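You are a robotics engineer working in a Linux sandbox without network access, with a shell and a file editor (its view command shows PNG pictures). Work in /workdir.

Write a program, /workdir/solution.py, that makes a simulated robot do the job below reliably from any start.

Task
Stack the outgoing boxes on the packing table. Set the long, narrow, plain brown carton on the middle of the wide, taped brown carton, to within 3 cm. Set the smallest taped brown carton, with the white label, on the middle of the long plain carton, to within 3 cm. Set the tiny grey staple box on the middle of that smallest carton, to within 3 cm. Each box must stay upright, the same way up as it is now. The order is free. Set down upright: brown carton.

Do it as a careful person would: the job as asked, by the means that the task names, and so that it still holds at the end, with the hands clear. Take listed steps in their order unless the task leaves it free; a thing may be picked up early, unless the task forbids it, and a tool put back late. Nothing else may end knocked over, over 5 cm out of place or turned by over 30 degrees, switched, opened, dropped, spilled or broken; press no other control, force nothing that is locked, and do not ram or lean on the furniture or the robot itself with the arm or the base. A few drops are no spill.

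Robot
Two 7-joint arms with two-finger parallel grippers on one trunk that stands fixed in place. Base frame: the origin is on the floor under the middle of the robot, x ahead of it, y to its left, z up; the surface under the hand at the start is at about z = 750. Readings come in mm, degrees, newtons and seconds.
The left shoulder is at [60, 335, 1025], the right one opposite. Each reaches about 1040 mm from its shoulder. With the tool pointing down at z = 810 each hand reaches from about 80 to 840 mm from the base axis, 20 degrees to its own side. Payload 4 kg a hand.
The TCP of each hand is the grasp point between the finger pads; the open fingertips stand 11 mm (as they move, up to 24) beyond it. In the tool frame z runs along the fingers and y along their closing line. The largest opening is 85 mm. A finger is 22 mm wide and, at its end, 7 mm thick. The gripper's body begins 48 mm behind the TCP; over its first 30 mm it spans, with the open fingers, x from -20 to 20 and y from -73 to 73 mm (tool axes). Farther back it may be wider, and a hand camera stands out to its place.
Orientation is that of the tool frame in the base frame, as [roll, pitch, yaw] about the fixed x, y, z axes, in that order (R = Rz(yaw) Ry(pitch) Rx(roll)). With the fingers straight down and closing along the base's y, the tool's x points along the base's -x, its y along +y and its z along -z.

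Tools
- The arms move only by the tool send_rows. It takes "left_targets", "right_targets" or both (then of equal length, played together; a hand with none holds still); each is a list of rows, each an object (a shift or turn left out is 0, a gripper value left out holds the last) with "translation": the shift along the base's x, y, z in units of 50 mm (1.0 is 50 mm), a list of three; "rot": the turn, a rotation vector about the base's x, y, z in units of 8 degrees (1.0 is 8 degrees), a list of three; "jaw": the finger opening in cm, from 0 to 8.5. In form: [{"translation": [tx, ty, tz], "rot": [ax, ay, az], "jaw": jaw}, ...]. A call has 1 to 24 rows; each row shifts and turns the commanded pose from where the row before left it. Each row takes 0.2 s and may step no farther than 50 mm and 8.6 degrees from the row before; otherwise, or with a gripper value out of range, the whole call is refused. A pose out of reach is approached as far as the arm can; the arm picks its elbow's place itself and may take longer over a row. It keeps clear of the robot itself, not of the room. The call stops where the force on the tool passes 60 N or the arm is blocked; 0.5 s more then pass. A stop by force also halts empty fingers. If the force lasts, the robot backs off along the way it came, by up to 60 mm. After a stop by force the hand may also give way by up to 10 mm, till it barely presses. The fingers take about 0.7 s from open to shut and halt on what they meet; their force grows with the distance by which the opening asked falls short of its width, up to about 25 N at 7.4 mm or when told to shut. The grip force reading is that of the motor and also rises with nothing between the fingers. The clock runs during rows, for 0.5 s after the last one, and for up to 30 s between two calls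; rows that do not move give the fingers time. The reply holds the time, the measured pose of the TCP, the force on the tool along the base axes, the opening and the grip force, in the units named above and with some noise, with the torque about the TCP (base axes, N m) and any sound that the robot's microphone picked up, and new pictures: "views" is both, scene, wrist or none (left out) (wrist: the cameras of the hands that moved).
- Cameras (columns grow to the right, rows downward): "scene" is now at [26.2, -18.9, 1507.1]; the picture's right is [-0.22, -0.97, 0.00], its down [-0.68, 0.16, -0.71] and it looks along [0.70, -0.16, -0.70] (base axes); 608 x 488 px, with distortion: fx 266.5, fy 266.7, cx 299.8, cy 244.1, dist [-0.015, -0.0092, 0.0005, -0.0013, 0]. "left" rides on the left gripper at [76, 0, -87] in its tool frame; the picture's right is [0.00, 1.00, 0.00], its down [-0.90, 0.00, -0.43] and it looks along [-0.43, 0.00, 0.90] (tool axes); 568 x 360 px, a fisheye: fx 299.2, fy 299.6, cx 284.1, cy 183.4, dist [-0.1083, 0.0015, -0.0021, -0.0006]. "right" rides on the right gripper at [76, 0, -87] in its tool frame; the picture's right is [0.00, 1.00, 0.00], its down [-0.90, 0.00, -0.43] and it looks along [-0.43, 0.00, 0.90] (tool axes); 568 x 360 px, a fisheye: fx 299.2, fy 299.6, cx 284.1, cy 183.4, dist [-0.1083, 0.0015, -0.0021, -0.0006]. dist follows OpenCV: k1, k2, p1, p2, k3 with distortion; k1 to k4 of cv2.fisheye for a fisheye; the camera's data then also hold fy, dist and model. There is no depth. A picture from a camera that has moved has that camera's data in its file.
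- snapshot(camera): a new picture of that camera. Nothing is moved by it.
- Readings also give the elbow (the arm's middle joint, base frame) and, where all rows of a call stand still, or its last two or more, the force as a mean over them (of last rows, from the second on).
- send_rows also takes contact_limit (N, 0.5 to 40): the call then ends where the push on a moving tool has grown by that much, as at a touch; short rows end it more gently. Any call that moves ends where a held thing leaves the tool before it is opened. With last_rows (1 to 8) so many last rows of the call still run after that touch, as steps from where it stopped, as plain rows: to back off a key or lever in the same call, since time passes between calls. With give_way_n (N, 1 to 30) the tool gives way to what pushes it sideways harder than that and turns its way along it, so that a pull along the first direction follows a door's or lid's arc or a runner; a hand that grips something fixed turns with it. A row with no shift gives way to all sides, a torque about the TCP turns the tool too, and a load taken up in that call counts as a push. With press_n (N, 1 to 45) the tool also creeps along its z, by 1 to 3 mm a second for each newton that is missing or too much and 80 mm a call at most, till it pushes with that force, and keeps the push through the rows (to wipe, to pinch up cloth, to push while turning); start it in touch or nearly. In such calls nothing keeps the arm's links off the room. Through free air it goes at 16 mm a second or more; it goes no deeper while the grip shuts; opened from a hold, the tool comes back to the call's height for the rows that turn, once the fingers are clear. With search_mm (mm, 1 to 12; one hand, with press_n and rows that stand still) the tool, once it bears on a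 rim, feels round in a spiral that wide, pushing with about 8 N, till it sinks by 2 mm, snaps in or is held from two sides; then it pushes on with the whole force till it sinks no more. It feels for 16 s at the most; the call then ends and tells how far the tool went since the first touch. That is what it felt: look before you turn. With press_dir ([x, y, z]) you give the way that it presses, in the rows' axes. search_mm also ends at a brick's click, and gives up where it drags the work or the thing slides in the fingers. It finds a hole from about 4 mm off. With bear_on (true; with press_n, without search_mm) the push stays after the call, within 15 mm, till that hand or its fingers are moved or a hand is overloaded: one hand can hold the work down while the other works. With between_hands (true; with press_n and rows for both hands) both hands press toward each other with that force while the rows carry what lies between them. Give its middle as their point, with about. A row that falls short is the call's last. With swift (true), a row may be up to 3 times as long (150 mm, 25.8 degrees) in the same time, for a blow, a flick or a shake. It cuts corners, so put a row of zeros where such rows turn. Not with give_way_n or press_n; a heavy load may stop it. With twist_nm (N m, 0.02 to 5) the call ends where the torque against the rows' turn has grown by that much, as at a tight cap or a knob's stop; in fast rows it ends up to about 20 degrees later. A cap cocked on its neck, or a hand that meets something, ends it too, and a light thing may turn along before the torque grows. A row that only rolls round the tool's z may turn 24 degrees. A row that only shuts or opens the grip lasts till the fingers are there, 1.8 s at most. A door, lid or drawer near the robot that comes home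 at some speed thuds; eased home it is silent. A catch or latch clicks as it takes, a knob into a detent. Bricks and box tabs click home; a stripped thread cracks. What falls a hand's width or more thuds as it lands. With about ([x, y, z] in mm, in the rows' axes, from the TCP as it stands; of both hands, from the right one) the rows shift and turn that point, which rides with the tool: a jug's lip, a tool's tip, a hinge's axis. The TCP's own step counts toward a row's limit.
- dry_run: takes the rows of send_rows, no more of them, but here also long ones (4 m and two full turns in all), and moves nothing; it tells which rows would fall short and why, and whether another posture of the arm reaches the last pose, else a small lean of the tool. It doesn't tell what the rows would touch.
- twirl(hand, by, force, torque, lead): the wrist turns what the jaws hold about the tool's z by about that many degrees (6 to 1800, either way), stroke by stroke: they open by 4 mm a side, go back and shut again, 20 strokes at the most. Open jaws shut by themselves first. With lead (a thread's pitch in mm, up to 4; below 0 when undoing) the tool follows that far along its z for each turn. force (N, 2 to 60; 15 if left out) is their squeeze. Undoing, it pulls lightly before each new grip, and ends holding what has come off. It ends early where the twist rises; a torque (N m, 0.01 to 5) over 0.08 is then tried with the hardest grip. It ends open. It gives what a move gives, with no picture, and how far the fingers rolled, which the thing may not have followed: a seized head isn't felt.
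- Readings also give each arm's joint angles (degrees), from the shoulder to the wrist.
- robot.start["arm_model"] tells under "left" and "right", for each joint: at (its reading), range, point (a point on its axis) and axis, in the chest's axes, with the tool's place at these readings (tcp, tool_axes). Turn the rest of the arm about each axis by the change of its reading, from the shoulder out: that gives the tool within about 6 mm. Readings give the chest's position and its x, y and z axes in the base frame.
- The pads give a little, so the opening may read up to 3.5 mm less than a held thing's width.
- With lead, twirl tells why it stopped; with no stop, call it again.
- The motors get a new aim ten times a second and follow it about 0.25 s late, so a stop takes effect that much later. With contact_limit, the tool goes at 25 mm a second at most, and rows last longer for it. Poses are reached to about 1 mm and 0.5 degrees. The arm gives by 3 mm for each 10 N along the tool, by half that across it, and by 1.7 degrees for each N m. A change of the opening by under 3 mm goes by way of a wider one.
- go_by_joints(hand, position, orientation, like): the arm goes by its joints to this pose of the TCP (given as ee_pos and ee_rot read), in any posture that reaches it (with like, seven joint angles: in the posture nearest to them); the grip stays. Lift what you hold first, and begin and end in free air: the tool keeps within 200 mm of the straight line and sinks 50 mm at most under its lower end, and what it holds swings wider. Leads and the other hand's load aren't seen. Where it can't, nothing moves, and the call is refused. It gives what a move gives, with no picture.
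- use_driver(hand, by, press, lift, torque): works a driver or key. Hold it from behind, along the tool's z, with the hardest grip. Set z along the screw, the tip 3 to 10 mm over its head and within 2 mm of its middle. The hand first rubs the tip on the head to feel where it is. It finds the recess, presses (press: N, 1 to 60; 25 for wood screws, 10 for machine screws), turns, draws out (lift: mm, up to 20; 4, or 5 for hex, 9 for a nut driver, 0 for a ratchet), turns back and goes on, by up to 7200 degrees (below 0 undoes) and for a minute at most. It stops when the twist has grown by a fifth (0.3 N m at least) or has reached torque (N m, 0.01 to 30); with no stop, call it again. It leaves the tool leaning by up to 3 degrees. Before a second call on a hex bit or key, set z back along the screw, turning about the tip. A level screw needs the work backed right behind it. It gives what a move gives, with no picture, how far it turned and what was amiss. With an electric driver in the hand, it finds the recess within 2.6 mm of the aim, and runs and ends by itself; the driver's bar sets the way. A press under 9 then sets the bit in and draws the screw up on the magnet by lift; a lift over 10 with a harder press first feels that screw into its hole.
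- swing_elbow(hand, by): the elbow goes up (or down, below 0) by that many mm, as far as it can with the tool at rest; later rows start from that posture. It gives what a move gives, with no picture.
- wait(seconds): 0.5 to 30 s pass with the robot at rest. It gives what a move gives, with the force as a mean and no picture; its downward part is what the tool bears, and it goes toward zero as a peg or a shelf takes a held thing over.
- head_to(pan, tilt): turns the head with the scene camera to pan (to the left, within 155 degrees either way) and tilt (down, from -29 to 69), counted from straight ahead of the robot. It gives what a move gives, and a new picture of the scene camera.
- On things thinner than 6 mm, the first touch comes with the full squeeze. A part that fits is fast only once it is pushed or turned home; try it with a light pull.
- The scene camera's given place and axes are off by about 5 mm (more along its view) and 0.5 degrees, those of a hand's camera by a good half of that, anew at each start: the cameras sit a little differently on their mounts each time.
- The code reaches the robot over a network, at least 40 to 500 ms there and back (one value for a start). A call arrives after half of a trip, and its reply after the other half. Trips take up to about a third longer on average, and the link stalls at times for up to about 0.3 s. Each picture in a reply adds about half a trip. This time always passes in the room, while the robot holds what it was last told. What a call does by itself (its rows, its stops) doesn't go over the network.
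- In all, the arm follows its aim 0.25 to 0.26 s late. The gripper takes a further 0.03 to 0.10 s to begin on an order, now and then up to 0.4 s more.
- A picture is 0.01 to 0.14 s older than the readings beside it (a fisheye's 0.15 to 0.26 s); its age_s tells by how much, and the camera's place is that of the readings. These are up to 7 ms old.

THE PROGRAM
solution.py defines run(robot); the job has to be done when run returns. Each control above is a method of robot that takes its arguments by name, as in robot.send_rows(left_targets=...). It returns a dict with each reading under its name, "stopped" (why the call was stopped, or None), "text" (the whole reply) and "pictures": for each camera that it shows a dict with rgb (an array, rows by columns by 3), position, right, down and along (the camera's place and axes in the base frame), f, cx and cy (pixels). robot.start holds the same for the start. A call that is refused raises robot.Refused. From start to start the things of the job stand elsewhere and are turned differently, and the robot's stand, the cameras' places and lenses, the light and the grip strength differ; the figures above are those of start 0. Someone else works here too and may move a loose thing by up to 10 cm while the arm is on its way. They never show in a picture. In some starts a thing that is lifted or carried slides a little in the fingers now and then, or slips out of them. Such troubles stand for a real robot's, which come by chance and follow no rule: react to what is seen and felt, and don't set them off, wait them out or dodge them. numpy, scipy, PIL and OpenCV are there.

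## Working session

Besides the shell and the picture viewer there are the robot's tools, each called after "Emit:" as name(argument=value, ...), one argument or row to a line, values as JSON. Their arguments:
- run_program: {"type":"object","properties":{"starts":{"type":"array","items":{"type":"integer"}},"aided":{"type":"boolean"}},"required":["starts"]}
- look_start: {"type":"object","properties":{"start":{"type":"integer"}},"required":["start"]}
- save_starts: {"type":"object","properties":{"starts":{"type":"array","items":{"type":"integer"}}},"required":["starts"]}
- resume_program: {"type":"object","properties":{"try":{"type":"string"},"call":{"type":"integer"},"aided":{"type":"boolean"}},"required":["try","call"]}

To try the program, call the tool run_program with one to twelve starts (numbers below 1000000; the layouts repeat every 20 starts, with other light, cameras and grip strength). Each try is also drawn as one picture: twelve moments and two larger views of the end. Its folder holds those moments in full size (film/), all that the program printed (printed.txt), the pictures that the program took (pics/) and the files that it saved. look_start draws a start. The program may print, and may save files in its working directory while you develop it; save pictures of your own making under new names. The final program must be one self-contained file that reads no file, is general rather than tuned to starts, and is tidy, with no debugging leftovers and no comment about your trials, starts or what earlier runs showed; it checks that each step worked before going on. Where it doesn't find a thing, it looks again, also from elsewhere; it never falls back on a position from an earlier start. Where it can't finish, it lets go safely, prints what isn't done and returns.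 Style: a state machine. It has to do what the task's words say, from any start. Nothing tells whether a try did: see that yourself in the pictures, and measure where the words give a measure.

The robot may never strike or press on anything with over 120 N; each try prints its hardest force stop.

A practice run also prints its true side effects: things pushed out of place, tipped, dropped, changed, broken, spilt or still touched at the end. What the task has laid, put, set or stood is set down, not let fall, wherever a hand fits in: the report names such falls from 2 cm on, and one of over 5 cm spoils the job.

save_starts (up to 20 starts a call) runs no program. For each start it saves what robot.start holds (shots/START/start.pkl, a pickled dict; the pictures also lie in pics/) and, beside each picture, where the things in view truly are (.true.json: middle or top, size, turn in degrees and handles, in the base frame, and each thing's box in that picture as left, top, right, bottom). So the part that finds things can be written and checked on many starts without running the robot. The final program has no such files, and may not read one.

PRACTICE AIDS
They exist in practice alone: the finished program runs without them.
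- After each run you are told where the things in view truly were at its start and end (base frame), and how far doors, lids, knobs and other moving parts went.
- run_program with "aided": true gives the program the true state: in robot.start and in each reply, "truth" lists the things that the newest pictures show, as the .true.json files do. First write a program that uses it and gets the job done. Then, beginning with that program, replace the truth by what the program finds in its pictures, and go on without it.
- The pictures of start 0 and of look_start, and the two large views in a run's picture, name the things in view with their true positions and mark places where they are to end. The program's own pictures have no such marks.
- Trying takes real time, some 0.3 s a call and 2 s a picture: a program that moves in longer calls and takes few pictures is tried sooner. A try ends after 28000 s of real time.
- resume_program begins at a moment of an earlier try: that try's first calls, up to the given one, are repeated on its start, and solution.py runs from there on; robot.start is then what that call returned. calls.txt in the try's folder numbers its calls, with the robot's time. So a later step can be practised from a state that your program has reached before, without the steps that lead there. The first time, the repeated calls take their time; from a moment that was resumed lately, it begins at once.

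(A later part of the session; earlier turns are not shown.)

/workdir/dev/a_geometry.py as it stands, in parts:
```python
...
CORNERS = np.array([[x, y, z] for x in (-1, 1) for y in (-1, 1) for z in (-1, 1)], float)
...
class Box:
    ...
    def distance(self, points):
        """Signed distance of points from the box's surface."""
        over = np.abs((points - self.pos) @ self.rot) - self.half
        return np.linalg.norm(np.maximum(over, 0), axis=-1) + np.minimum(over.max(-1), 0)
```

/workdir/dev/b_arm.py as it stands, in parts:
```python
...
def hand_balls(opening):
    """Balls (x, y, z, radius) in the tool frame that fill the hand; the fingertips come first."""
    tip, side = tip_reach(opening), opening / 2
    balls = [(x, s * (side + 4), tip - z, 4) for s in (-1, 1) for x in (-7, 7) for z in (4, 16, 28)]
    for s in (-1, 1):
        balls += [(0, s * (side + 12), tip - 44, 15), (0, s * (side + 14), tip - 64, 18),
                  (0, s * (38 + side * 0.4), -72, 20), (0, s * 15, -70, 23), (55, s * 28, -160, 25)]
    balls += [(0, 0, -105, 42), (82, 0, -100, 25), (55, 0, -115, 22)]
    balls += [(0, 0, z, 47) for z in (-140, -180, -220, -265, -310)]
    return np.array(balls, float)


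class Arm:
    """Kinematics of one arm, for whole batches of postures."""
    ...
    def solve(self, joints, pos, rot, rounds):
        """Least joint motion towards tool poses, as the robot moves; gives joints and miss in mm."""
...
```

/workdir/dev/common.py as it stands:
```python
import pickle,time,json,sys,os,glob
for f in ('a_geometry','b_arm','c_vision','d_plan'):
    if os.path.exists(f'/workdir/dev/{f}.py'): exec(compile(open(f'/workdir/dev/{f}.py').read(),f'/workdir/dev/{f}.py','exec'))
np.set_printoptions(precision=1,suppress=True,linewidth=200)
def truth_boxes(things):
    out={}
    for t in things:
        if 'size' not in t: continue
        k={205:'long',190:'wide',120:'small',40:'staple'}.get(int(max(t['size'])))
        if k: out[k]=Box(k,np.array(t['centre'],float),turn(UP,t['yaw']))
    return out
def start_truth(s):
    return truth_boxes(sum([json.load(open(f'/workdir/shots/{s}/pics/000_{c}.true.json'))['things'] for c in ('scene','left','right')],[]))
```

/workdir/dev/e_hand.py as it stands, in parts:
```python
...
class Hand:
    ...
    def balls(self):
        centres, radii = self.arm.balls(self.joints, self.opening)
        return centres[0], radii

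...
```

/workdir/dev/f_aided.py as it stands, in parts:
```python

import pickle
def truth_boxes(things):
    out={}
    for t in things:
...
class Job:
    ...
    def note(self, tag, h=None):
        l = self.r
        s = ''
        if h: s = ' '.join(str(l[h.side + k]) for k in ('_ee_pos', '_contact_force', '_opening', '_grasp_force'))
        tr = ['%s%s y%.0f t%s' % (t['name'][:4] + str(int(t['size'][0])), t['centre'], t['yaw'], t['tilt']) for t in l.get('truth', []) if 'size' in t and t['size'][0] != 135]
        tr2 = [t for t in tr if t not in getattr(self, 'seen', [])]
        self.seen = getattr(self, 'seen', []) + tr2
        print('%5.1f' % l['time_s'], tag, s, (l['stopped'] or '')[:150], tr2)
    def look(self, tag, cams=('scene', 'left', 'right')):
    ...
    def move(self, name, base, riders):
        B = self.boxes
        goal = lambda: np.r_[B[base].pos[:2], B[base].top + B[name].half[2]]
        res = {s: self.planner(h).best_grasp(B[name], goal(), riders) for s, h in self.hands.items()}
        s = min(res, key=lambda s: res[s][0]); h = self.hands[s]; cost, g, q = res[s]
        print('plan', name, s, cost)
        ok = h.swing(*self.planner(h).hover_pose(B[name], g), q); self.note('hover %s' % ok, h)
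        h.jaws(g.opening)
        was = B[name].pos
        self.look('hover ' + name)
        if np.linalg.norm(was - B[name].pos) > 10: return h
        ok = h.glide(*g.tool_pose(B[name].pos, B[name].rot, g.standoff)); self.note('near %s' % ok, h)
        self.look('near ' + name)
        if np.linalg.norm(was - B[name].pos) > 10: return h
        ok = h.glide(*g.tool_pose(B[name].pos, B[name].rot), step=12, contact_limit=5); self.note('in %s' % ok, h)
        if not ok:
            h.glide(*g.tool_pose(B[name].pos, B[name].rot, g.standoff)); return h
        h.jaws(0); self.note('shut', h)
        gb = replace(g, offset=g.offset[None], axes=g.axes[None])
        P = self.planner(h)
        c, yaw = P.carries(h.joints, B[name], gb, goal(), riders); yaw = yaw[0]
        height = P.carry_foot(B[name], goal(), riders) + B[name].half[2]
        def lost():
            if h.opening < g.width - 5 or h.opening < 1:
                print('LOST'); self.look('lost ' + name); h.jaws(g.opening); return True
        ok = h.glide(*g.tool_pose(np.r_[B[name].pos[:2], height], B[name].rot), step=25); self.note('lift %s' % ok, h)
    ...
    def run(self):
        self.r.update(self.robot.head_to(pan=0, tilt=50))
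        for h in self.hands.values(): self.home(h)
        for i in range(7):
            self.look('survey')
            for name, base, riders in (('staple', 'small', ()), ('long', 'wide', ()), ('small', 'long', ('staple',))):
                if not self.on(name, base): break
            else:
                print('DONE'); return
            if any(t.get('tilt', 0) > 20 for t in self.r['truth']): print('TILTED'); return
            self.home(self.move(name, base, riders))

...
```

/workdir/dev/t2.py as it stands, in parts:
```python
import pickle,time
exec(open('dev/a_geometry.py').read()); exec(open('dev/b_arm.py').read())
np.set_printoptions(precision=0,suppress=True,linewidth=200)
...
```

```bash
cd /workdir; ls runs; ls runs/004*/
```

```text
002_start0
003_start0
004_start0
004_start14
004_start9
runs/004_start0/:
calls.txt
film
film.png
look_00.pkl
look_01.pkl
look_02.pkl
look_03.pkl
look_04.pkl
look_05.pkl
look_06.pkl
look_07.pkl
look_08.pkl
look_09.pkl
look_10.pkl
look_11.pkl
look_12.pkl
look_13.pkl
look_14.pkl
look_15.pkl
pics
printed.txt
solution.py

runs/004_start14/:
calls.txt
film
film.png
look_00.pkl
look_01.pkl
look_02.pkl
look_03.pkl
look_04.pkl
look_05.pkl
look_06.pkl
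look_07.pkl
look_08.pkl
look_09.pkl
look_10.pkl
look_11.pkl
look_12.pkl
look_13.pkl
look_14.pkl
look_15.pkl
look_16.pkl
look_17.pkl
look_18.pkl
look_19.pkl
look_20.pkl
pics
printed.txt
solution.py

runs/004_start9/:
calls.txt
film
film.png
look_00.pkl
look_01.pkl
look_02.pkl
look_03.pkl
look_04.pkl
look_05.pkl
look_06.pkl
look_07.pkl
look_08.pkl
look_09.pkl
look_10.pkl
look_11.pkl
look_12.pkl
look_13.pkl
look_14.pkl
look_15.pkl
pics
printed.txt
solution.py
```

```bash
cd /workdir; cat > dev/t4.py <<'E'
exec(open('dev/common.py').read())
d=pickle.load(open('runs/004_start14/look_02.pkl','rb'))
a=Arm(d['arm_model']['right'],d['chest position'],d['chest axes'])
B=start_truth(14)
print(d['right_ee_pos'],d['right_ee_rot'])
R=Rotation.from_euler('xyz',d['right_ee_rot'],degrees=True).as_matrix(); print(R.round(2).tolist())
q,_=a.solve([d['right_joint angles']],np.array([841,-44.1,798.6]),R,5)
c,r=a.balls(q,62.5); g=B['wide'].distance(c[0])-r
hb=hand_balls(62.5)
for i in np.argsort(g)[:5]: print(i,hb[i] if i<len(hb) else 'limb',g[i])
w=B['wide']; 
for k in CORNERS[1::2]: print((w.pos+w.rot@(k*w.half)-[841,-44.1,798.6])@R)
ims=[cv2.imdecode(d['pictures'][c]['png'],1)[...,::-1] for c in ('scene','left','right')]
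cv2.imwrite('pics/w.png',np.hstack([cv2.resize(i,None,fx=488/i.shape[0],fy=488/i.shape[0]) for i in ims]))
E
python3 dev/t4.py; head -12 runs/004_start14/printed.txt | cut -c1-200
```

```text
[822.9, -58.9, 834.5] [-179.8, -30.1, 42.1]
[[0.64, 0.67, 0.37], [0.58, -0.74, 0.34], [0.5, -0.0, -0.87]]
14 [  0.  -50.5 -72.   20. ] 6.515531304387103
22 [   0.    0. -105.   42.] 15.250258011254815
13 [  0.  -45.2 -46.1  18. ] 16.38805880749851
15 [  0. -15. -70.  23.] 21.03094986707061
12 [  0.  -43.2 -26.1  15. ] 28.77866165903285
[-16.5 -73.4 -62.4]
[-79.6  34.1 -99.3]
[-152.6 -180.2 -140.9]
[-215.7  -72.7 -177.8]
  5.5 home True [439.6, 390.0, 1190.4] [-0.7, 0.7, -0.2] 85.3 0.0  ['open205[625.0, 386.0, 807.0] y-90 t0', 'labe190[673.0, -98.0, 797.0] y-172 t0', 'labe120[557.0, -306.0, 780.0] y-90 t0', 'stap40[85
  9.5 home True [440.3, -390.4, 1189.7] [0.2, -0.2, 0.3] 85.1 0.0  []
  9.5 look survey   []
plan staple right 11.415825425312688
 18.2 hover True [802.4, -79.2, 973.1] [-1.1, 0.1, 0.6] 85.1 0.0  ['mobi73[1058.0, -206.0, 754.0] y-102 t0', 'orde215[1128.0, -27.0, 756.0] y-102 t0']
 19.6 look hover staple   []
 23.4 near True [822.9, -58.9, 834.5] [-0.8, 0.0, -0.2] 62.5 0.0  []
 23.4 look near staple   []
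 28.1 in False [840.5, -44.5, 799.0] [-1.1, 1.6, 0.9] 62.5 0.0 stopped in row 7 (right hand): the force on the tool changed by as much as was asked; the commanded pose now lies on the row's line, as f
 36.6 home True [439.3, -390.0, 1189.6] [-0.6, -0.3, -0.4] 62.5 0.0  []
 36.6 look survey   []
plan staple right 11.697704901777142
```

View /workdir/pics/w.png

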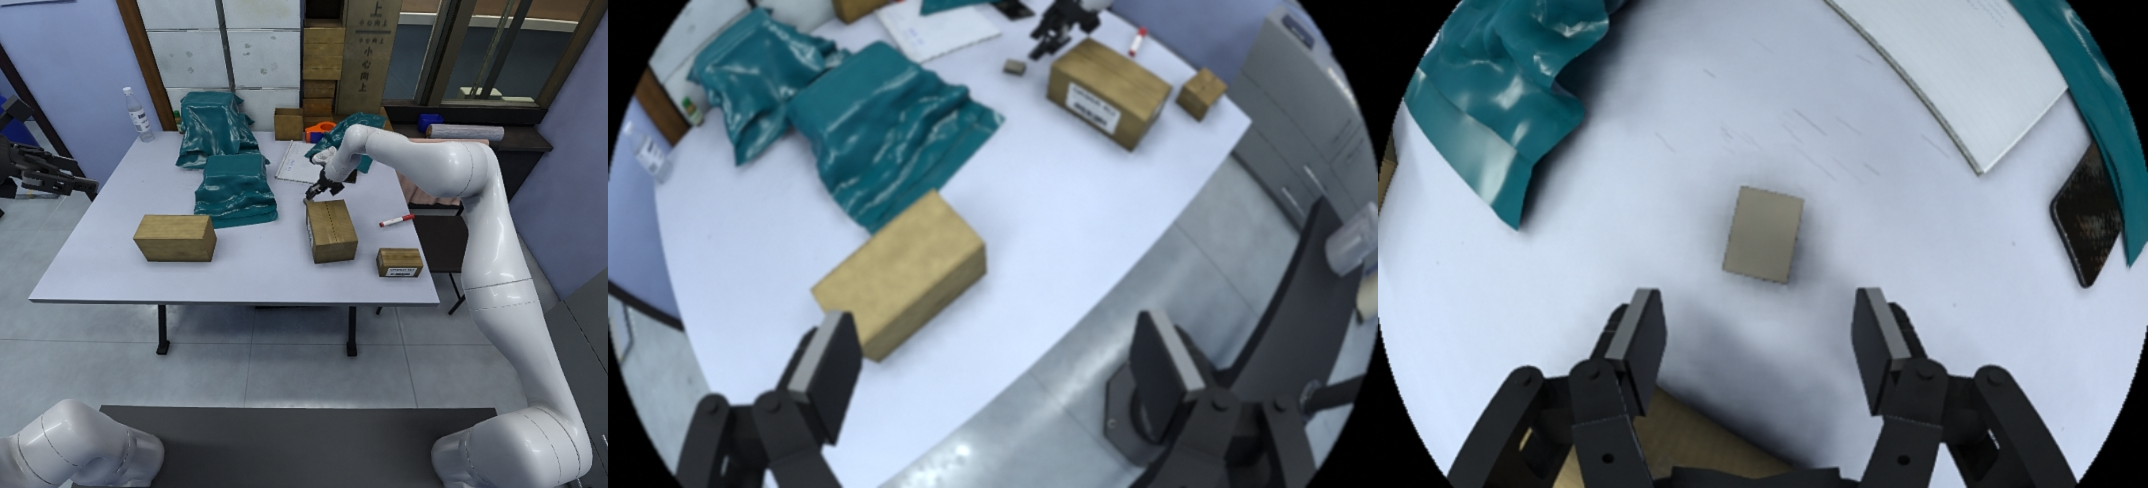

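```bash
cd /workdir; python3 - <<'E'
s=open('dev/b_arm.py').read()
s=s.replace("""        balls += [(0, s * (side + 12), tip - 44, 15), (0, s * (side + 14), tip - 64, 18),
                  (0, s * (38 + side * 0.4), -72, 20), (0, s * 15, -70, 23), (55, s * 28, -160, 25)]
    balls += [(0, 0, -105, 42), (82, 0, -100, 25), (55, 0, -115, 22)]
""","""        balls += [(0, s * (side + 12), tip - 44, 16), (0, s * (side + 14), tip - 60, 19)]
        balls += [(0, s * y, z, 24) for y in (14, 36, 55) for z in (-66, -86)]
        balls += [(55, s * 28, -160, 26)]
    balls += [(0, 0, -108, 45), (82, 0, -100, 26), (55, 0, -115, 24)]
""")
open('dev/b_arm.py','w').write(s)
s=open('dev/f_aided.py').read()
s=s.replace("import pickle\n","import pickle\nLOG=open('log.txt','w')\n")
s=s.replace("(l['stopped'] or '')[:150], tr2)","(l['stopped'] or '')[:150], sorted(set(tr2)), file=LOG, flush=True)")
s=s.replace("print('plan', name, s, cost)","print('plan', name, s, cost, file=LOG)")
s=s.replace("print('LOST')","print('LOST', name)")
s=s.replace("if np.linalg.norm(was - B[name].pos) > 10: return h","if np.linalg.norm(was - B[name].pos) > 10: print('MOVED', name); return h")
s=s.replace("        if not ok:\n","        if not ok:\n            print('TOUCH', name)\n")
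s=s.replace("range(7)","range(6)")
open('dev/f_aided.py','w').write(s)
E
python3 dev/t3.py | cut -c1-75; cat dev/a_geometry.py dev/b_arm.py dev/d_plan.py dev/e_hand.py dev/f_aided.py > solution.py
```

```text
left [-0.7  0.5 -0.5] [[-40.9  -5.    3.3  94.1 -29.1  86.8 -96.5]] [0.]
right [-0.7 -0.5 -0.5] [[-40.8  -5.    3.2  94.2 -29.1  86.8 -96.6]] [0.]
 0 | staple r 10.5/3.9 lean 20 z [ 0.3 -0. ] w 30 dyaw -15 t2.5 | long l -0
 1 | staple r 4.3/3.7 lean 20 z [ 0.3 -0.1] w 30 dyaw 0 t5.2 | long l -0.0/
 2 | staple l 5.2/6.4 lean 40 z [ 0.6 -0.3] w 30 dyaw 0 t7.3 | long l -0.0/
 3 | staple r 4.9/4.6 lean 30 z [0.4 0.3] w 30 dyaw 30 t5.5 | long l -0.0/i
 4 | staple r 6.2/5.5 lean 30 z [ 0.5 -0. ] w 40 dyaw -60 t3.5 | long l -0.
 5 | staple l 4.5/4.6 lean 30 z [ 0.2 -0.5] w 30 dyaw 0 t5.6 | long l -0.0/
 6 | staple r 5.8/3.7 lean 20 z [0.3 0.2] w 30 dyaw 0 t6.2 | long l 0.0/inf
 7 | staple l 4.2/4.4 lean 20 z [ 0.1 -0.3] w 30 dyaw 0 t3.7 | long l -0.0/
 8 | staple l 3.7/4.0 lean 20 z [0.3 0. ] w 30 dyaw 0 t5.2 | long l -0.0/in
 9 | staple r 10.7/9.5 lean 10 z [ 0.2 -0. ] w 30 dyaw 0 t4.7 | long l -0.0
10 | staple l 4.0/7.2 lean 10 z [0.2 0. ] w 30 dyaw -15 t3.4 | long l 0.1/i
11 | staple r 5.2/4.3 lean 30 z [ 0.5 -0.2] w 30 dyaw 0 t5.2 | long l -0.0/
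12 | staple l 3.7/4.6 lean 20 z [ 0.1 -0.3] w 30 dyaw 0 t7.3 | long l -0.0/
13 | staple l 4.5/6.1 lean 20 z [ 0.3 -0.2] w 40 dyaw 0 t6.0 | long l -0.0/
14 | staple l 15.9/inf lean 60 z [ 0.3 -0.8] w 40 dyaw 0 t1.0 | long l 0.0/
15 | staple r inf/7.7 lean 40 z [0.3 0.6] w 30 dyaw 0 t4.1 | long l 0.0/inf
16 | staple r 9.2/5.9 lean 40 z [0.6 0.3] w 40 dyaw 15 t4.9 | long l 0.0/in
17 | staple r inf/7.1 lean 10 z [0.2 0.1] w 30 dyaw 0 t1.4 | long l -0.0/in
18 | staple r 5.9/4.1 lean 10 z [0.2 0. ] w 40 dyaw 0 t9.9 | long l 0.1/inf
19 | staple r inf/5.7 lean 20 z [ 0.3 -0.2] w 30 dyaw 0 t1.5 | long l 0.0/i
```

Emit:
run_program(
  starts=[1,2,3,4,5,6,7,8,10,11,12,14],
  aided=true,
)

```text
start 1: the program ran to its end; ended at 145 s after 87 calls; force stops 0; side effects: none; picture: runs/005_start1/film.png
truly, at the start (base frame, mm): open carton middle [549.0, 206.0, 807.0], turned -90.0 degrees; labelled carton middle [532.0, -36.0, 797.0], turned 18.0 degrees; labelled carton middle [495.0, -280.0, 780.0], turned -90.0 degrees; staple box middle [776.0, -83.0, 759.0], turned -15.0 degrees; marker pen middle [660.0, -300.0, 759.0], turned -70.0 degrees
truly, at the end (base frame, mm): open carton middle [531.0, -36.0, 902.0], turned -90.0 degrees; labelled carton middle [532.0, -36.0, 797.0], turned 18.0 degrees; labelled carton middle [530.0, -36.0, 989.0], turned -90.0 degrees; staple box middle [531.0, -37.0, 1028.0], turned -15.0 degrees
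DONE

start 2: the program ran to its end; ended at 136 s after 87 calls; force stops 0; side effects: none; picture: runs/005_start2/film.png
truly, at the start (base frame, mm): open carton middle [566.0, 186.0, 807.0], turned -90.0 degrees; labelled carton middle [524.0, -81.0, 797.0], turned 90.0 degrees; labelled carton middle [491.0, -269.0, 780.0], turned -90.0 degrees; staple box middle [852.0, -52.0, 759.0], turned 154.0 degrees
truly, at the end (base frame, mm): open carton middle [525.0, -80.0, 902.0], turned -90.0 degrees; labelled carton middle [524.0, -81.0, 797.0], turned 90.0 degrees; labelled carton middle [526.0, -79.0, 989.0], turned -90.0 degrees; staple box middle [526.0, -79.0, 1028.0], turned 154.0 degrees
DONE

start 3: the program ran to its end; ended at 200 s after 133 calls; force stops 0; side effects: none; picture: runs/005_start3/film.png
truly, at the start (base frame, mm): open carton middle [470.0, 221.0, 807.0], turned -90.0 degrees; labelled carton middle [540.0, 1.0, 797.0], turned -21.0 degrees; labelled carton middle [434.0, -286.0, 780.0], turned -90.0 degrees; staple box middle [800.0, 41.0, 759.0], turned 42.0 degrees
truly, at the end (base frame, mm): open carton middle [540.0, 0.0, 902.0], turned -90.0 degrees; labelled carton middle [540.0, 1.0, 797.0], turned -21.0 degrees; labelled carton middle [540.0, 0.0, 989.0], turned -90.0 degrees; staple box middle [541.0, -2.0, 1028.0], turned 51.0 degrees
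LOST staple
LOST small
DONE

start 4: the program ran to its end; ended at 150 s after 87 calls; force stops 0; side effects: none; picture: runs/005_start4/film.png
truly, at the start (base frame, mm): open carton middle [568.0, 292.0, 807.0], turned -90.0 degrees; labelled carton middle [561.0, -116.0, 797.0], turned 92.0 degrees; labelled carton middle [435.0, -342.0, 780.0], turned -90.0 degrees; staple box middle [854.0, -70.0, 759.0], turned 85.0 degrees
truly, at the end (base frame, mm): open carton middle [561.0, -116.0, 902.0], turned -90.0 degrees; labelled carton middle [561.0, -116.0, 797.0], turned 92.0 degrees; labelled carton middle [562.0, -117.0, 989.0], turned -90.0 degrees; staple box middle [562.0, -116.0, 1028.0], turned 25.0 degrees
DONE

start 5: the program ran to its end; ended at 137 s after 87 calls; force stops 0; side effects: none; picture: runs/005_start5/film.png
truly, at the start (base frame, mm): open carton middle [386.0, 258.0, 807.0], turned -90.0 degrees; labelled carton middle [512.0, -27.0, 797.0], turned -15.0 degrees; labelled carton middle [426.0, -252.0, 780.0], turned -90.0 degrees; staple box middle [789.0, -28.0, 759.0], turned 115.0 degrees; marker pen middle [660.0, -300.0, 759.0], turned -70.0 degrees
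truly, at the end (base frame, mm): open carton middle [512.0, -26.0, 902.0], turned -90.0 degrees; labelled carton middle [512.0, -27.0, 797.0], turned -15.0 degrees; labelled carton middle [510.0, -27.0, 989.0], turned -90.0 degrees; staple box middle [512.0, -28.0, 1028.0], turned 115.0 degrees
DONE

start 6: the program ran to its end; ended at 238 s after 151 calls; force stops 0; side effects: none; picture: runs/005_start6/film.png
truly, at the start (base frame, mm): open carton middle [638.0, 416.0, 807.0], turned -90.0 degrees; labelled carton middle [563.0, 62.0, 797.0], turned -130.0 degrees; labelled carton middle [508.0, -347.0, 780.0], turned -90.0 degrees; staple box middle [776.0, -144.0, 759.0], turned 28.0 degrees
truly, at the end (base frame, mm): open carton middle [562.0, 63.0, 902.0], turned -90.0 degrees; labelled carton middle [563.0, 62.0, 797.0], turned -130.0 degrees; labelled carton middle [563.0, 62.0, 989.0], turned -105.0 degrees; staple box middle [563.0, 62.0, 1028.0], turned 13.0 degrees
LOST staple
LOST long
LOST long

start 7: the program ran to its end; ended at 233 s after 108 calls; force stops 0; side effects: none; picture: runs/005_start7/film.png
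truly, at the start (base frame, mm): open carton middle [453.0, 359.0, 807.0], turned -90.0 degrees; labelled carton middle [551.0, 10.0, 797.0], turned 82.0 degrees; labelled carton middle [480.0, -187.0, 780.0], turned -90.0 degrees; staple box middle [734.0, -35.0, 759.0], turned 111.0 degrees
truly, at the end (base frame, mm): open carton middle [553.0, 7.0, 902.0], turned -88.0 degrees; labelled carton middle [551.0, 10.0, 797.0], turned 82.0 degrees; labelled carton middle [553.0, 6.0, 989.0], turned -90.0 degrees; staple box middle [553.0, 7.0, 1028.0], turned 111.0 degrees
LOST staple
DONE

start 8: the program ran to its end; ended at 181 s after 87 calls; force stops 0; side effects: none; picture: runs/005_start8/film.png
truly, at the start (base frame, mm): open carton middle [572.0, 130.0, 807.0], turned -90.0 degrees; labelled carton middle [577.0, -167.0, 797.0], turned 86.0 degrees; labelled carton middle [423.0, -201.0, 780.0], turned -90.0 degrees; staple box middle [742.0, 51.0, 759.0], turned 5.0 degrees; marker pen middle [710.0, -350.0, 759.0], turned -70.0 degrees
truly, at the end (base frame, mm): open carton middle [577.0, -167.0, 902.0], turned -90.0 degrees; labelled carton middle [577.0, -167.0, 797.0], turned 86.0 degrees; labelled carton middle [578.0, -166.0, 989.0], turned -90.0 degrees; staple box middle [578.0, -166.0, 1028.0], turned 5.0 degrees
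DONE

start 10: the program ran to its end; ended at 157 s after 87 calls; force stops 0; side effects: none; picture: runs/005_start10/film.png
truly, at the start (base frame, mm): open carton middle [512.0, 433.0, 807.0], turned -90.0 degrees; labelled carton middle [543.0, -20.0, 797.0], turned 18.0 degrees; labelled carton middle [513.0, -211.0, 780.0], turned -90.0 degrees; staple box middle [712.0, 45.0, 759.0], turned -166.0 degrees
truly, at the end (base frame, mm): open carton middle [542.0, -21.0, 902.0], turned -105.0 degrees; labelled carton middle [543.0, -20.0, 797.0], turned 18.0 degrees; labelled carton middle [542.0, -22.0, 989.0], turned -90.0 degrees; staple box middle [542.0, -21.0, 1028.0], turned 179.0 degrees
DONE

start 11: the program ran to its end; ended at 183 s after 114 calls; force stops 0; side effects: none; picture: runs/005_start11/film.png
truly, at the start (base frame, mm): open carton middle [480.0, 165.0, 807.0], turned -90.0 degrees; labelled carton middle [574.0, -93.0, 797.0], turned -116.0 degrees; labelled carton middle [543.0, -337.0, 780.0], turned -90.0 degrees; staple box middle [836.0, -101.0, 759.0], turned 161.0 degrees
truly, at the end (base frame, mm): open carton middle [575.0, -93.0, 902.0], turned -90.0 degrees; labelled carton middle [574.0, -93.0, 797.0], turned -116.0 degrees; labelled carton middle [575.0, -96.0, 989.0], turned -90.0 degrees; staple box middle [574.0, -96.0, 1028.0], turned 161.0 degrees
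DONE

start 12: the program ran to its end; ended at 176 s after 101 calls; force stops 0; side effects: none; picture: runs/005_start12/film.png
truly, at the start (base frame, mm): open carton middle [397.0, 346.0, 807.0], turned -90.0 degrees; labelled carton middle [485.0, 60.0, 797.0], turned 132.0 degrees; labelled carton middle [430.0, -166.0, 780.0], turned -90.0 degrees; staple box middle [713.0, 55.0, 759.0], turned -72.0 degrees
truly, at the end (base frame, mm): open carton middle [486.0, 60.0, 902.0], turned -90.0 degrees; labelled carton middle [485.0, 60.0, 797.0], turned 132.0 degrees; labelled carton middle [486.0, 60.0, 989.0], turned -90.0 degrees; staple box middle [486.0, 59.0, 1028.0], turned -74.0 degrees
MOVED long
DONE

start 14: the program ran to its end; ended at 280 s after 141 calls; force stops 0; side effects: order broken; order was dropped, not set down; labelled carton was let fall 23 cm into its place; picture: runs/005_start14/film.png
truly, at the start (base frame, mm): open carton middle [625.0, 386.0, 807.0], turned -90.0 degrees; labelled carton middle [673.0, -98.0, 797.0], turned -172.0 degrees; labelled carton middle [557.0, -306.0, 780.0], turned -90.0 degrees; staple box middle [854.0, -33.0, 759.0], turned -150.0 degrees
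truly, at the end (base frame, mm): open carton middle [672.0, -98.0, 902.0], turned -90.0 degrees; labelled carton middle [673.0, -98.0, 797.0], turned -172.0 degrees; labelled carton middle [621.0, -304.0, 780.0], turned -82.0 degrees; staple box middle [620.0, -302.0, 819.0], turned -148.0 degrees
LOST small
LOST small
LOST small
LOST small
```

```bash
cd /workdir; for s in 3 6 7 14; do echo == $s; grep -E "shut|lift |over |lost" runs/005_start$s/log.txt | grep -v "look over" | cut -c1-250 | sed "s/stopped in row/row/; s/the commanded pose now.*\[/[/"; done | grep -v hover | cut -c1-230
```

```text
== 3
 32.6 shut [795.6, 36.0, 779.2] [-0.5, -0.9, 0.2] 30.3 20.8  ['stap40[801.0, 40.0, 759.0] y42 t0']
 35.0 lift True [795.3, 36.8, 905.1] [-0.2, 0.9, -0.4] 30.3 21.0  ['stap40[800.0, 41.0, 885.0] y42 t0']
 39.0 over False [629.7, -114.4, 905.4] [1.0, -1.4, 0.1] 0.0 15.8 row 12 (right hand): the held thing left the tool; the commanded pose is now the measured one ['stap40[709.0, -40.0, 759.0] y50 t0']
 39.0 look lost staple  row 12 (right hand): the held thing left the tool; the commanded pose is now the measured one []
 68.3 shut [706.6, -38.2, 777.7] [0.0, 0.4, 0.1] 39.9 20.0  []
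 70.7 lift True [706.8, -38.2, 901.9] [0.2, -0.1, -0.1] 39.9 20.9  ['stap40[709.0, -40.0, 883.0] y50 t0']
 75.7 over True [432.7, -284.5, 901.8] [0.0, -0.3, -0.6] 39.9 20.6  ['stap40[435.0, -287.0, 883.0] y50 t0']
111.0 shut [470.2, 307.6, 862.4] [-0.2, 0.5, 0.8] 2.7 16.3  []
113.4 lift True [470.2, 307.6, 987.2] [-0.6, -0.3, -0.1] 2.7 15.9  ['open205[470.0, 221.0, 931.0] y-90 t0']
117.5 over True [540.2, 86.7, 986.6] [0.0, -0.1, -0.7] 2.7 15.5  ['open205[540.0, 0.0, 931.0] y-90 t0']
148.2 shut [434.0, -286.3, 791.8] [0.6, 0.4, 0.2] 68.6 20.4  ['stap40[435.0, -287.0, 819.0] y50 t0']
150.4 lift False [435.0, -286.4, 902.8] [-1.8, 0.7, 3.2] 0.0 17.4 row 7 (right hand): the held thing left the tool; the commanded pose is now the measured one ['stap40[435.0, -287.0, 819.0] y51 t0']
150.4 look lost small  row 7 (right hand): the held thing left the tool; the commanded pose is now the measured one []
177.4 shut [434.3, -286.2, 792.4] [-0.3, 0.4, 2.3] 68.9 20.5  []
180.6 lift True [433.6, -285.2, 1031.3] [0.9, 0.2, -1.8] 68.9 20.4  ['labe120[434.0, -285.0, 1019.0] y-90 t0', 'stap40[434.0, -286.0, 1058.0] y51 t0']
185.4 over True [539.9, -0.5, 1030.5] [0.3, -0.6, -1.3] 68.9 20.6  ['labe120[540.0, 0.0, 1018.0] y-90 t0', 'stap40[541.0, -2.0, 1057.0] y51 t0']
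== 6
 31.4 shut [772.0, -146.3, 779.3] [0.8, 0.1, -0.2] 30.1 25.2  []
 33.6 lift True [771.1, -145.4, 870.4] [0.5, -0.1, -0.2] 30.1 24.6  ['stap40[775.0, -143.0, 850.0] y28 t0']
 37.6 over False [636.5, -250.4, 868.7] [0.3, -0.8, 0.0] 0.0 20.2 row 10 (right hand): the held thing left the tool; the commanded pose is now the measured one ['stap40[720.0, -187.0, 759.0] y28 t0']
 37.6 look lost staple  row 10 (right hand): the held thing left the tool; the commanded pose is now the measured one []
 71.9 shut [717.1, -188.8, 778.2] [-0.4, 0.1, 0.3] 29.9 24.7  []
 74.3 lift True [717.1, -188.5, 870.9] [0.0, 0.4, 0.3] 29.9 24.3  ['stap40[721.0, -187.0, 852.0] y28 t0']
 79.0 over True [505.7, -348.4, 869.7] [-0.3, 0.1, -0.3] 29.9 24.7  ['stap40[509.0, -347.0, 848.0] y28 t0']
112.5 shut [638.4, 501.7, 862.5] [0.1, 0.7, -0.4] 2.6 20.1  []
114.9 lift True [637.0, 502.5, 987.6] [0.6, 0.7, 0.1] 0.1 20.0  ['open205[610.0, 432.0, 807.0] y-96 t0']
114.9 look lost long   []
142.1 shut [618.7, 517.8, 862.8] [-0.1, 0.3, -0.3] 3.4 19.5  []
144.5 lift True [619.3, 517.5, 986.5] [-0.1, 0.3, 0.2] 0.0 17.9  ['open205[594.0, 429.0, 807.0] y-90 t0']
144.5 look lost long   []
172.6 shut [594.3, 515.2, 862.6] [-0.2, -0.3, 0.2] 2.6 19.7  []
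175.1 lift True [594.7, 515.5, 987.4] [-0.5, 0.3, -0.9] 2.6 19.8  ['open205[594.0, 429.0, 932.0] y-90 t0']
180.6 over True [563.4, 148.3, 985.9] [-0.2, -0.3, -1.5] 2.6 20.1  ['open205[563.0, 62.0, 930.0] y-90 t0']
212.4 shut [509.1, -346.1, 793.3] [-0.6, 0.0, 2.4] 68.4 24.6  ['labe120[509.0, -347.0, 780.0] y-90 t0', 'stap40[509.0, -347.0, 819.0] y28 t0']
215.8 lift True [507.9, -347.5, 1032.3] [0.7, 0.1, -0.8] 68.4 24.9  ['labe120[508.0, -348.0, 1019.0] y-90 t0', 'stap40[508.0, -348.0, 1058.0] y28 t0']
222.5 over True [563.2, 62.5, 1031.5] [-0.5, 0.6, -1.0] 68.4 24.3  ['labe120[563.0, 62.0, 1015.0] y-105 t1', 'stap40[563.0, 61.0, 1054.0] y13 t1']
== 7
 40.6 shut [731.9, -29.9, 779.4] [-0.4, -0.5, -0.1] 30.0 25.2  []
 43.1 lift True [732.0, -30.1, 905.0] [0.3, -0.1, 0.5] 0.0 20.1  ['stap40[735.0, -36.0, 759.0] y111 t0']
 43.1 look lost staple   []
 92.7 shut [734.1, -31.9, 780.2] [0.1, -0.2, 0.3] 30.1 25.0  ['stap40[736.0, -36.0, 759.0] y111 t0']
 95.2 lift True [733.5, -30.6, 903.9] [-1.9, -0.3, -1.3] 30.1 25.1  ['stap40[735.0, -35.0, 880.0] y111 t2']
101.1 over True [478.5, -179.7, 904.4] [0.2, -0.3, -0.6] 30.1 25.0  ['stap40[480.0, -184.0, 881.0] y111 t2']
149.1 shut [453.2, 445.5, 862.9] [0.2, 0.2, 0.0] 2.7 20.1  []
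151.6 lift True [453.7, 446.1, 986.9] [-0.1, -0.2, -0.2] 2.7 19.8  ['open205[454.0, 360.0, 931.0] y-90 t0']
157.8 over True [550.9, 95.7, 987.3] [0.4, -0.4, -0.7] 2.7 19.9  ['open205[553.0, 7.0, 932.0] y-88 t0']
200.1 shut [479.5, -186.4, 793.5] [0.7, -0.1, 2.5] 68.5 24.3  []
203.7 lift True [480.4, -187.6, 1030.8] [0.2, 0.5, -1.9] 68.5 24.3  ['labe120[480.0, -188.0, 1017.0] y-90 t0', 'stap40[481.0, -187.0, 1056.0] y111 t0']
208.8 over True [551.6, 8.3, 1030.9] [-0.1, 0.2, -0.7] 68.5 23.9  ['labe120[552.0, 8.0, 1018.0] y-90 t0', 'stap40[552.0, 8.0, 1057.0] y111 t0']
== 14
 27.8 shut [849.2, -20.0, 774.9] [0.8, -0.5, -0.8] 41.2 41.5  ['stap40[855.0, -36.0, 759.0] y-157 t0']
 30.6 lift True [849.9, -22.9, 901.3] [0.6, -0.3, -1.0] 41.2 42.5  ['stap40[855.0, -39.0, 886.0] y-157 t0']
 37.0 over True [553.4, -293.7, 897.8] [-1.4, 0.0, -1.0] 41.2 41.1  ['stap40[559.0, -309.0, 882.0] y-157 t0']
 76.3 shut [625.5, 471.9, 863.5] [0.3, 0.1, 0.7] 2.7 36.1  ['open205[625.0, 386.0, 808.0] y-90 t0']
 78.9 lift True [625.3, 472.8, 987.2] [0.6, 0.7, -0.9] 2.7 37.1  ['open205[625.0, 387.0, 932.0] y-90 t0']
 85.8 over True [672.7, -12.4, 987.1] [0.2, 0.0, -1.3] 2.7 36.6  ['open205[672.0, -98.0, 932.0] y-90 t0']
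127.1 shut [557.3, -306.6, 793.4] [0.2, -0.1, 3.1] 64.7 34.9  []
130.6 lift True [555.1, -306.0, 1030.3] [0.1, 0.4, -1.0] 64.7 34.7  ['labe120[555.0, -306.0, 1017.0] y-90 t0', 'stap40[556.0, -311.0, 1056.0] y-158 t0']
130.6 look lost small   []
173.5 shut [555.9, -306.2, 793.9] [-0.9, 0.0, 2.1] 63.9 36.7  ['labe120[556.0, -306.0, 780.0] y-90 t0', 'stap40[551.0, -310.0, 819.0] y-161 t0']
177.0 lift True [556.5, -307.3, 1029.4] [0.5, -0.2, -2.6] 63.4 36.3  ['labe120[556.0, -307.0, 1015.0] y-90 t0', 'stap40[551.0, -311.0, 1054.0] y-161 t0']
177.0 look lost small   []
218.5 shut [574.4, -306.2, 792.2] [-1.1, 0.0, 2.6] 63.3 38.3  ['stap40[566.0, -305.0, 819.0] y-157 t0']
221.9 lift True [573.1, -307.7, 1030.4] [0.3, -0.1, -1.7] 62.5 37.4  ['labe120[573.0, -306.0, 1018.0] y-84 t0', 'stap40[565.0, -306.0, 1057.0] y-157 t0']
221.9 look lost small   []
261.9 shut [619.7, -301.0, 792.3] [0.4, -0.3, 2.6] 62.1 38.7  ['stap40[616.0, -300.0, 819.0] y-149 t0']
265.2 lift True [619.7, -302.9, 1030.6] [0.0, 0.1, -1.3] 61.7 39.1  ['labe120[620.0, -303.0, 990.0] y-82 t1', 'stap40[619.0, -302.0, 1029.0] y-148 t1']
265.2 look lost small   ['labe120[620.0, -304.0, 990.0] y-82 t1', 'stap40[619.0, -303.0, 1029.0] y-148 t1']
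```

View /workdir/runs/005_start14/film.png

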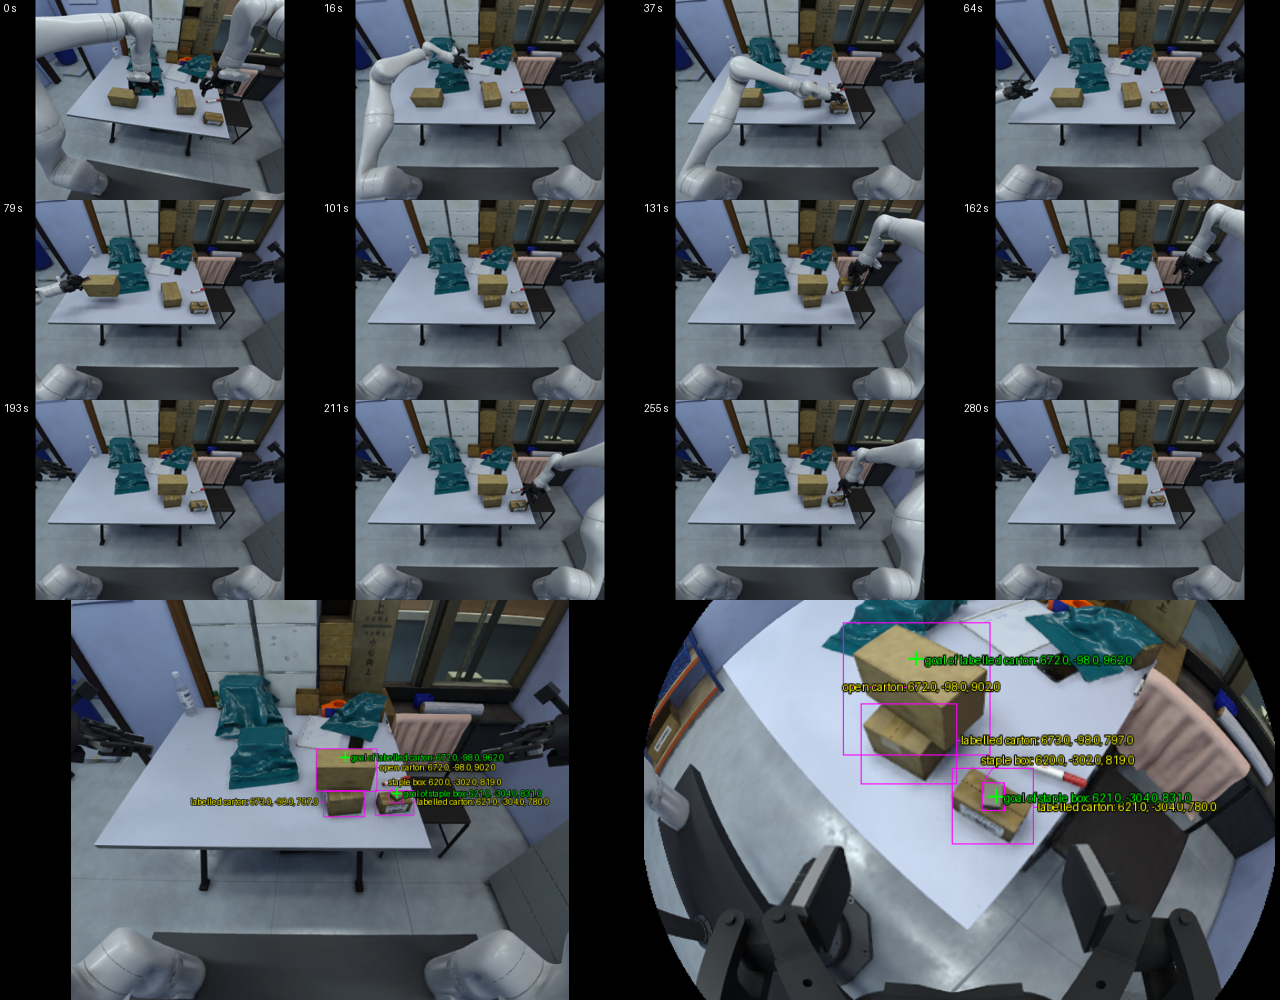

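```bash
cd /workdir; python3 - <<'E'
import pickle,glob
names={}
for f in glob.glob('runs/005*/look_*.pkl'):
    for t in pickle.load(open(f,'rb'))['truth']:
        names.setdefault((t['name'],str(t.get('size'))),t)
for k,v in names.items(): print(v)
E
grep -n "" runs/005_start14/calls.txt | sed -n '58,80p' | tr '\n' ';'; grep -h "shut" runs/00[45]*/log.txt | awk '{print $9, $10}' | sort -n | tr '\n' ';'
```

```text
{'name': 'open carton', 'centre': [561.0, -116.0, 902.0], 'size': [205.0, 100.0, 114.0], 'yaw': -90.0, 'tilt': 0, 'foot_top_z': [845.0, 959.0]}
{'name': 'labelled carton', 'centre': [561.0, -116.0, 797.0], 'size': [190.0, 130.0, 95.0], 'yaw': 92.0, 'tilt': 0, 'foot_top_z': [750.0, 845.0]}
{'name': 'labelled carton', 'centre': [435.0, -342.0, 780.0], 'size': [120.0, 70.0, 60.0], 'yaw': -90.0, 'tilt': 0, 'foot_top_z': [750.0, 810.0]}
{'name': 'staple box', 'centre': [436.0, -341.0, 819.0], 'size': [40.0, 30.0, 18.0], 'yaw': 25.0, 'tilt': 0, 'foot_top_z': [810.0, 828.0]}
{'name': 'marker pen', 'centre': [710.0, -400.0, 759.0], 'size': [135.0, 20.0, 18.0], 'yaw': -70.0, 'tilt': 0, 'foot_top_z': [750.0, 768.0]}
{'name': 'front teal parcel', 'centre': [857.0, 199.0, 784.0], 'corners': [[1020.0, 75.0, 782.0], [999.0, 356.0, 788.0], [657.0, 325.0, 752.0], [713.0, 25.0, 758.0]], 'top_z': 851.0}
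{'name': 'written page', 'centre': [1077.0, -86.0, 756.0], 'corners': [[1237.0, -20.0, 757.0], [957.0, 39.0, 757.0], [917.0, -151.0, 756.0], [1196.0, -210.0, 756.0]], 'top_z': 757.0}
{'name': 'order book', 'centre': [1078.0, -77.0, 756.0], 'size': [215.0, 290.0, 13.0], 'yaw': -102.0, 'tilt': 0, 'foot_top_z': [750.0, 763.0]}
{'name': 'mobile phone', 'centre': [1008.0, -256.0, 754.0], 'size': [73.0, 152.0, 9.0], 'yaw': -102.0, 'tilt': 0, 'foot_top_z': [750.0, 759.0]}
{'name': 'empty mailer bag', 'centre': [1190.0, -278.0, 805.0], 'corners': [[1342.0, -314.0, 839.0], [1102.0, -70.0, 757.0], [998.0, -334.0, 750.0], [1296.0, -457.0, 852.0]], 'top_z': 865.0}
{'name': 'orange tape dispenser', 'centre': [1269.0, -149.0, 780.0], 'size': [156.0, 110.0, 60.0], 'yaw': -80.0, 'tilt': 0, 'foot_top_z': [750.0, 810.0]}
{'name': 'pen', 'centre': [1090.0, -350.0, 755.0], 'size': [142.0, 12.0, 10.0], 'yaw': 0.0, 'tilt': 0, 'foot_top_z': [750.0, 760.0]}
58:58 100.9 s snapshot;59:59 101.5 s snapshot;60:60 101.9 s snapshot;61:61 114.7 s go_by_joints;62:62 115.8 s send_rows;63:63 116.1 s snapshot;64:64 116.6 s snapshot;65:65 117.1 s snapshot;66:66 119.8 s send_rows;67:67 120.2 s snapshot;68:68 120.7 s snapshot;69:69 121.2 s snapshot;70:70 125.2 s send_rows;71:71 127.1 s send_rows;72:72 130.6 s send_rows;73:73 130.9 s snapshot;74:74 131.5 s snapshot;75:75 132.0 s snapshot;76:76 133.7 s send_rows;77:77 135.8 s send_rows;78:78 146.1 s go_by_joints;79:79 146.4 s snapshot;80:80 146.8 s snapshot;2.6 19.7;2.6 20.1;2.7 16.3;2.7 20.1;2.7 34.8;2.7 36.1;2.8 23.8;2.8 25.2;2.8 25.6;2.8 28.8;3.0 23.0;3.0 26.2;3.1 30.5;3.3 15.8;3.4 19.5;29.8 29.7;29.9 20.4;29.9 24.7;29.9 40.0;30.0 25.2;30.0 31.0;30.0 35.7;30.1 25.0;30.1 25.2;30.2 34.5;30.3 20.8;30.3 28.5;39.9 20.0;40.2 29.0;41.2 41.5;62.1 38.7;63.3 38.3;63.9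 36.7;64.7 34.9;66.9 31.9;68.1 39.1;68.4 24.6;68.4 29.4;68.4 33.0;68.5 24.3;68.5 26.9;68.5 28.7;68.5 30.0;68.6 20.4;68.7 21.3;68.9 20.5;
```

```bash
cd /workdir; cat > solution.py <<'E'
def run(robot):
    def go(tag, rows, **k):
        r = robot.send_rows(right_targets=rows, **k)
        print(tag, r['right_ee_pos'][2], r['right_opening'], r['right_grasp_force'], r['right_contact_force'][2])
    for i in range(4):
        go('shut', [{'jaw': 0}])
        go('up', [{'translation': [0, 0, 0.1]}] * 4)
        r = robot.wait(seconds=3); print(r['right_opening'], r['right_grasp_force'])
        go('down', [{'translation': [0, 0, -0.1]}] * 4)
        go('open', [{'jaw': 8.5}])
    go('up', [{'translation': [0, 0, 0.5]}] * 4)
E
```

```text
(no output)
```

Emit:
resume_program(
  try="005_start14",
  call=70,
)

```text
start 14: the program ran to its end; ended at 167 s after 21 calls; force stops 0; side effects: order broken; picture: runs/006_start14/film.png
truly, at the start (base frame, mm): open carton middle [625.0, 386.0, 807.0], turned -90.0 degrees; labelled carton middle [673.0, -98.0, 797.0], turned -172.0 degrees; labelled carton middle [557.0, -306.0, 780.0], turned -90.0 degrees; staple box middle [854.0, -33.0, 759.0], turned -150.0 degrees
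truly, at the end (base frame, mm): open carton middle [672.0, -99.0, 902.0], turned -90.0 degrees; labelled carton middle [673.0, -98.0, 797.0], turned -172.0 degrees; labelled carton middle [558.0, -304.0, 780.0], turned -90.0 degrees; staple box middle [559.0, -310.0, 819.0], turned -157.0 degrees; marker pen middle [760.0, -350.0, 759.0], turned -70.0 degrees
shut 793.3 64.9 34.4 2.6
up 811.8 64.9 34.1 -1.7
64.9 34.4
down 793.2 64.9 34.3 1.6
open 793.1 84.8 0.1 0.4
shut 794.0 63.6 36.4 1.8
up 812.8 63.6 35.9 -1.9
63.6 36.2
down 794.0 63.6 35.8 1.1
open 792.8 85.5 0.0 -0.3
shut 793.6 62.9 38.5 2.8
up 811.5 62.9 38.0 -0.5
62.9 37.6
down 793.7 62.9 37.6 1.0
open 792.6 84.8 0.0 -0.7
shut 793.6 61.9 39.1 0.7
up 813.4 61.9 38.4 -0.5
61.9 38.6
down 793.3 61.9 38.8 2.9
open 792.5 85.1 0.2 0.3
up 893.3 85.1 0.0 -0.1
```

```bash
cd /workdir; grep -H "shut" runs/00[45]*/log.txt | awk '$9>60{print $1, $9, $10}' | sed 's/runs.//; s/.log.txt://' | tr '\n' ';'; cat > solution.py <<'E'
def run(robot):
    def go(tag, rows, **k):
        r = robot.send_rows(right_targets=rows, **k)
        print(tag, r['right_ee_pos'][2], r['right_opening'], r['right_grasp_force'], r['right_contact_force'][2], r['stopped'])
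        return r
    for ask in (6.9, 6.8, 6.7, 6.6):
        go('ask %s' % ask, [{'jaw': ask}])
        r = robot.wait(seconds=1); print('   ', r['right_opening'], r['right_grasp_force'])
        go('open', [{'jaw': 8.5}])
    go('ask', [{'jaw': 6.8}])
    go('ask 6.65', [{'jaw': 6.65}])
    go('up', [{'translation': [0, 0, 0.5]}] * 9)
    r = robot.wait(seconds=3); print(r['right_opening'], r['right_grasp_force'])
    r = go('open', [{'jaw': 8.5}]); print(r['text'][-200:])
    go('ask empty', [{'jaw': 6.65}])
E
```

```text
005_start1116.3 68.7 21.3;005_start10127.6 68.4 33.0;005_start11159.3 68.5 30.0;005_start12147.8 68.4 29.4;005_start14127.1 64.7 34.9;005_start14173.5 63.9 36.7;005_start14218.5 63.3 38.3;005_start14261.9 62.1 38.7;005_start2109.1 68.5 26.9;005_start3148.2 68.6 20.4;005_start3177.4 68.9 20.5;005_start4122.0 68.5 28.7;005_start5109.7 68.1 39.1;005_start6212.4 68.4 24.6;005_start7200.1 68.5 24.3;005_start8148.2 66.9 31.9;
```

Emit:
resume_program(
  try="005_start14",
  call=70,
)

```text
start 14: the program ran to its end; ended at 155 s after 18 calls; force stops 0; side effects: order was dropped, not set down; labelled carton was let fall 22 cm into its place; picture: runs/007_start14/film.png
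truly, at the start (base frame, mm): open carton middle [625.0, 386.0, 807.0], turned -90.0 degrees; labelled carton middle [673.0, -98.0, 797.0], turned -172.0 degrees; labelled carton middle [557.0, -306.0, 780.0], turned -90.0 degrees; staple box middle [854.0, -33.0, 759.0], turned -150.0 degrees
truly, at the end (base frame, mm): open carton middle [672.0, -99.0, 902.0], turned -90.0 degrees; labelled carton middle [673.0, -98.0, 797.0], turned -172.0 degrees; labelled carton middle [561.0, -305.0, 780.0], turned -88.0 degrees; staple box middle [573.0, -307.0, 819.0], turned -155.0 degrees; marker pen middle [760.0, -350.0, 759.0], turned -70.0 degrees
ask 6.9 792.0 70.2 2.2 1.0 None
    70.2 2.0
open 792.0 85.4 0.0 -0.7 None
ask 6.8 792.2 69.5 7.1 0.5 None
    69.5 7.1
open 792.2 85.0 0.1 0.3 None
ask 6.7 792.4 69.3 7.6 1.6 None
    69.3 7.5
open 792.4 85.2 0.1 -0.4 None
ask 6.6 792.7 69.3 15.5 2.8 None
    69.3 15.1
open 792.1 85.5 0.1 -0.1 None
ask 792.5 69.6 7.5 0.7 None
ask 6.65 792.7 69.2 14.4 0.3 None
up 1017.5 69.2 13.7 -2.6 None
69.2 13.7
open 1017.4 85.2 0.0 0.2 None
t joints allow a turn about the tool's z of: [100.0, -310.0]
chest position: [-0.1, 0.2, 1024.8]
chest axes: [[1.0, 0.0, 0.0], [0.0, 1.0, 0.0], [0.0, 0.0, 1.0]]
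head pan, tilt: [0.0, 49.9]
heard: thud
ask empty 1017.2 66.4 0.0 0.9 None
```

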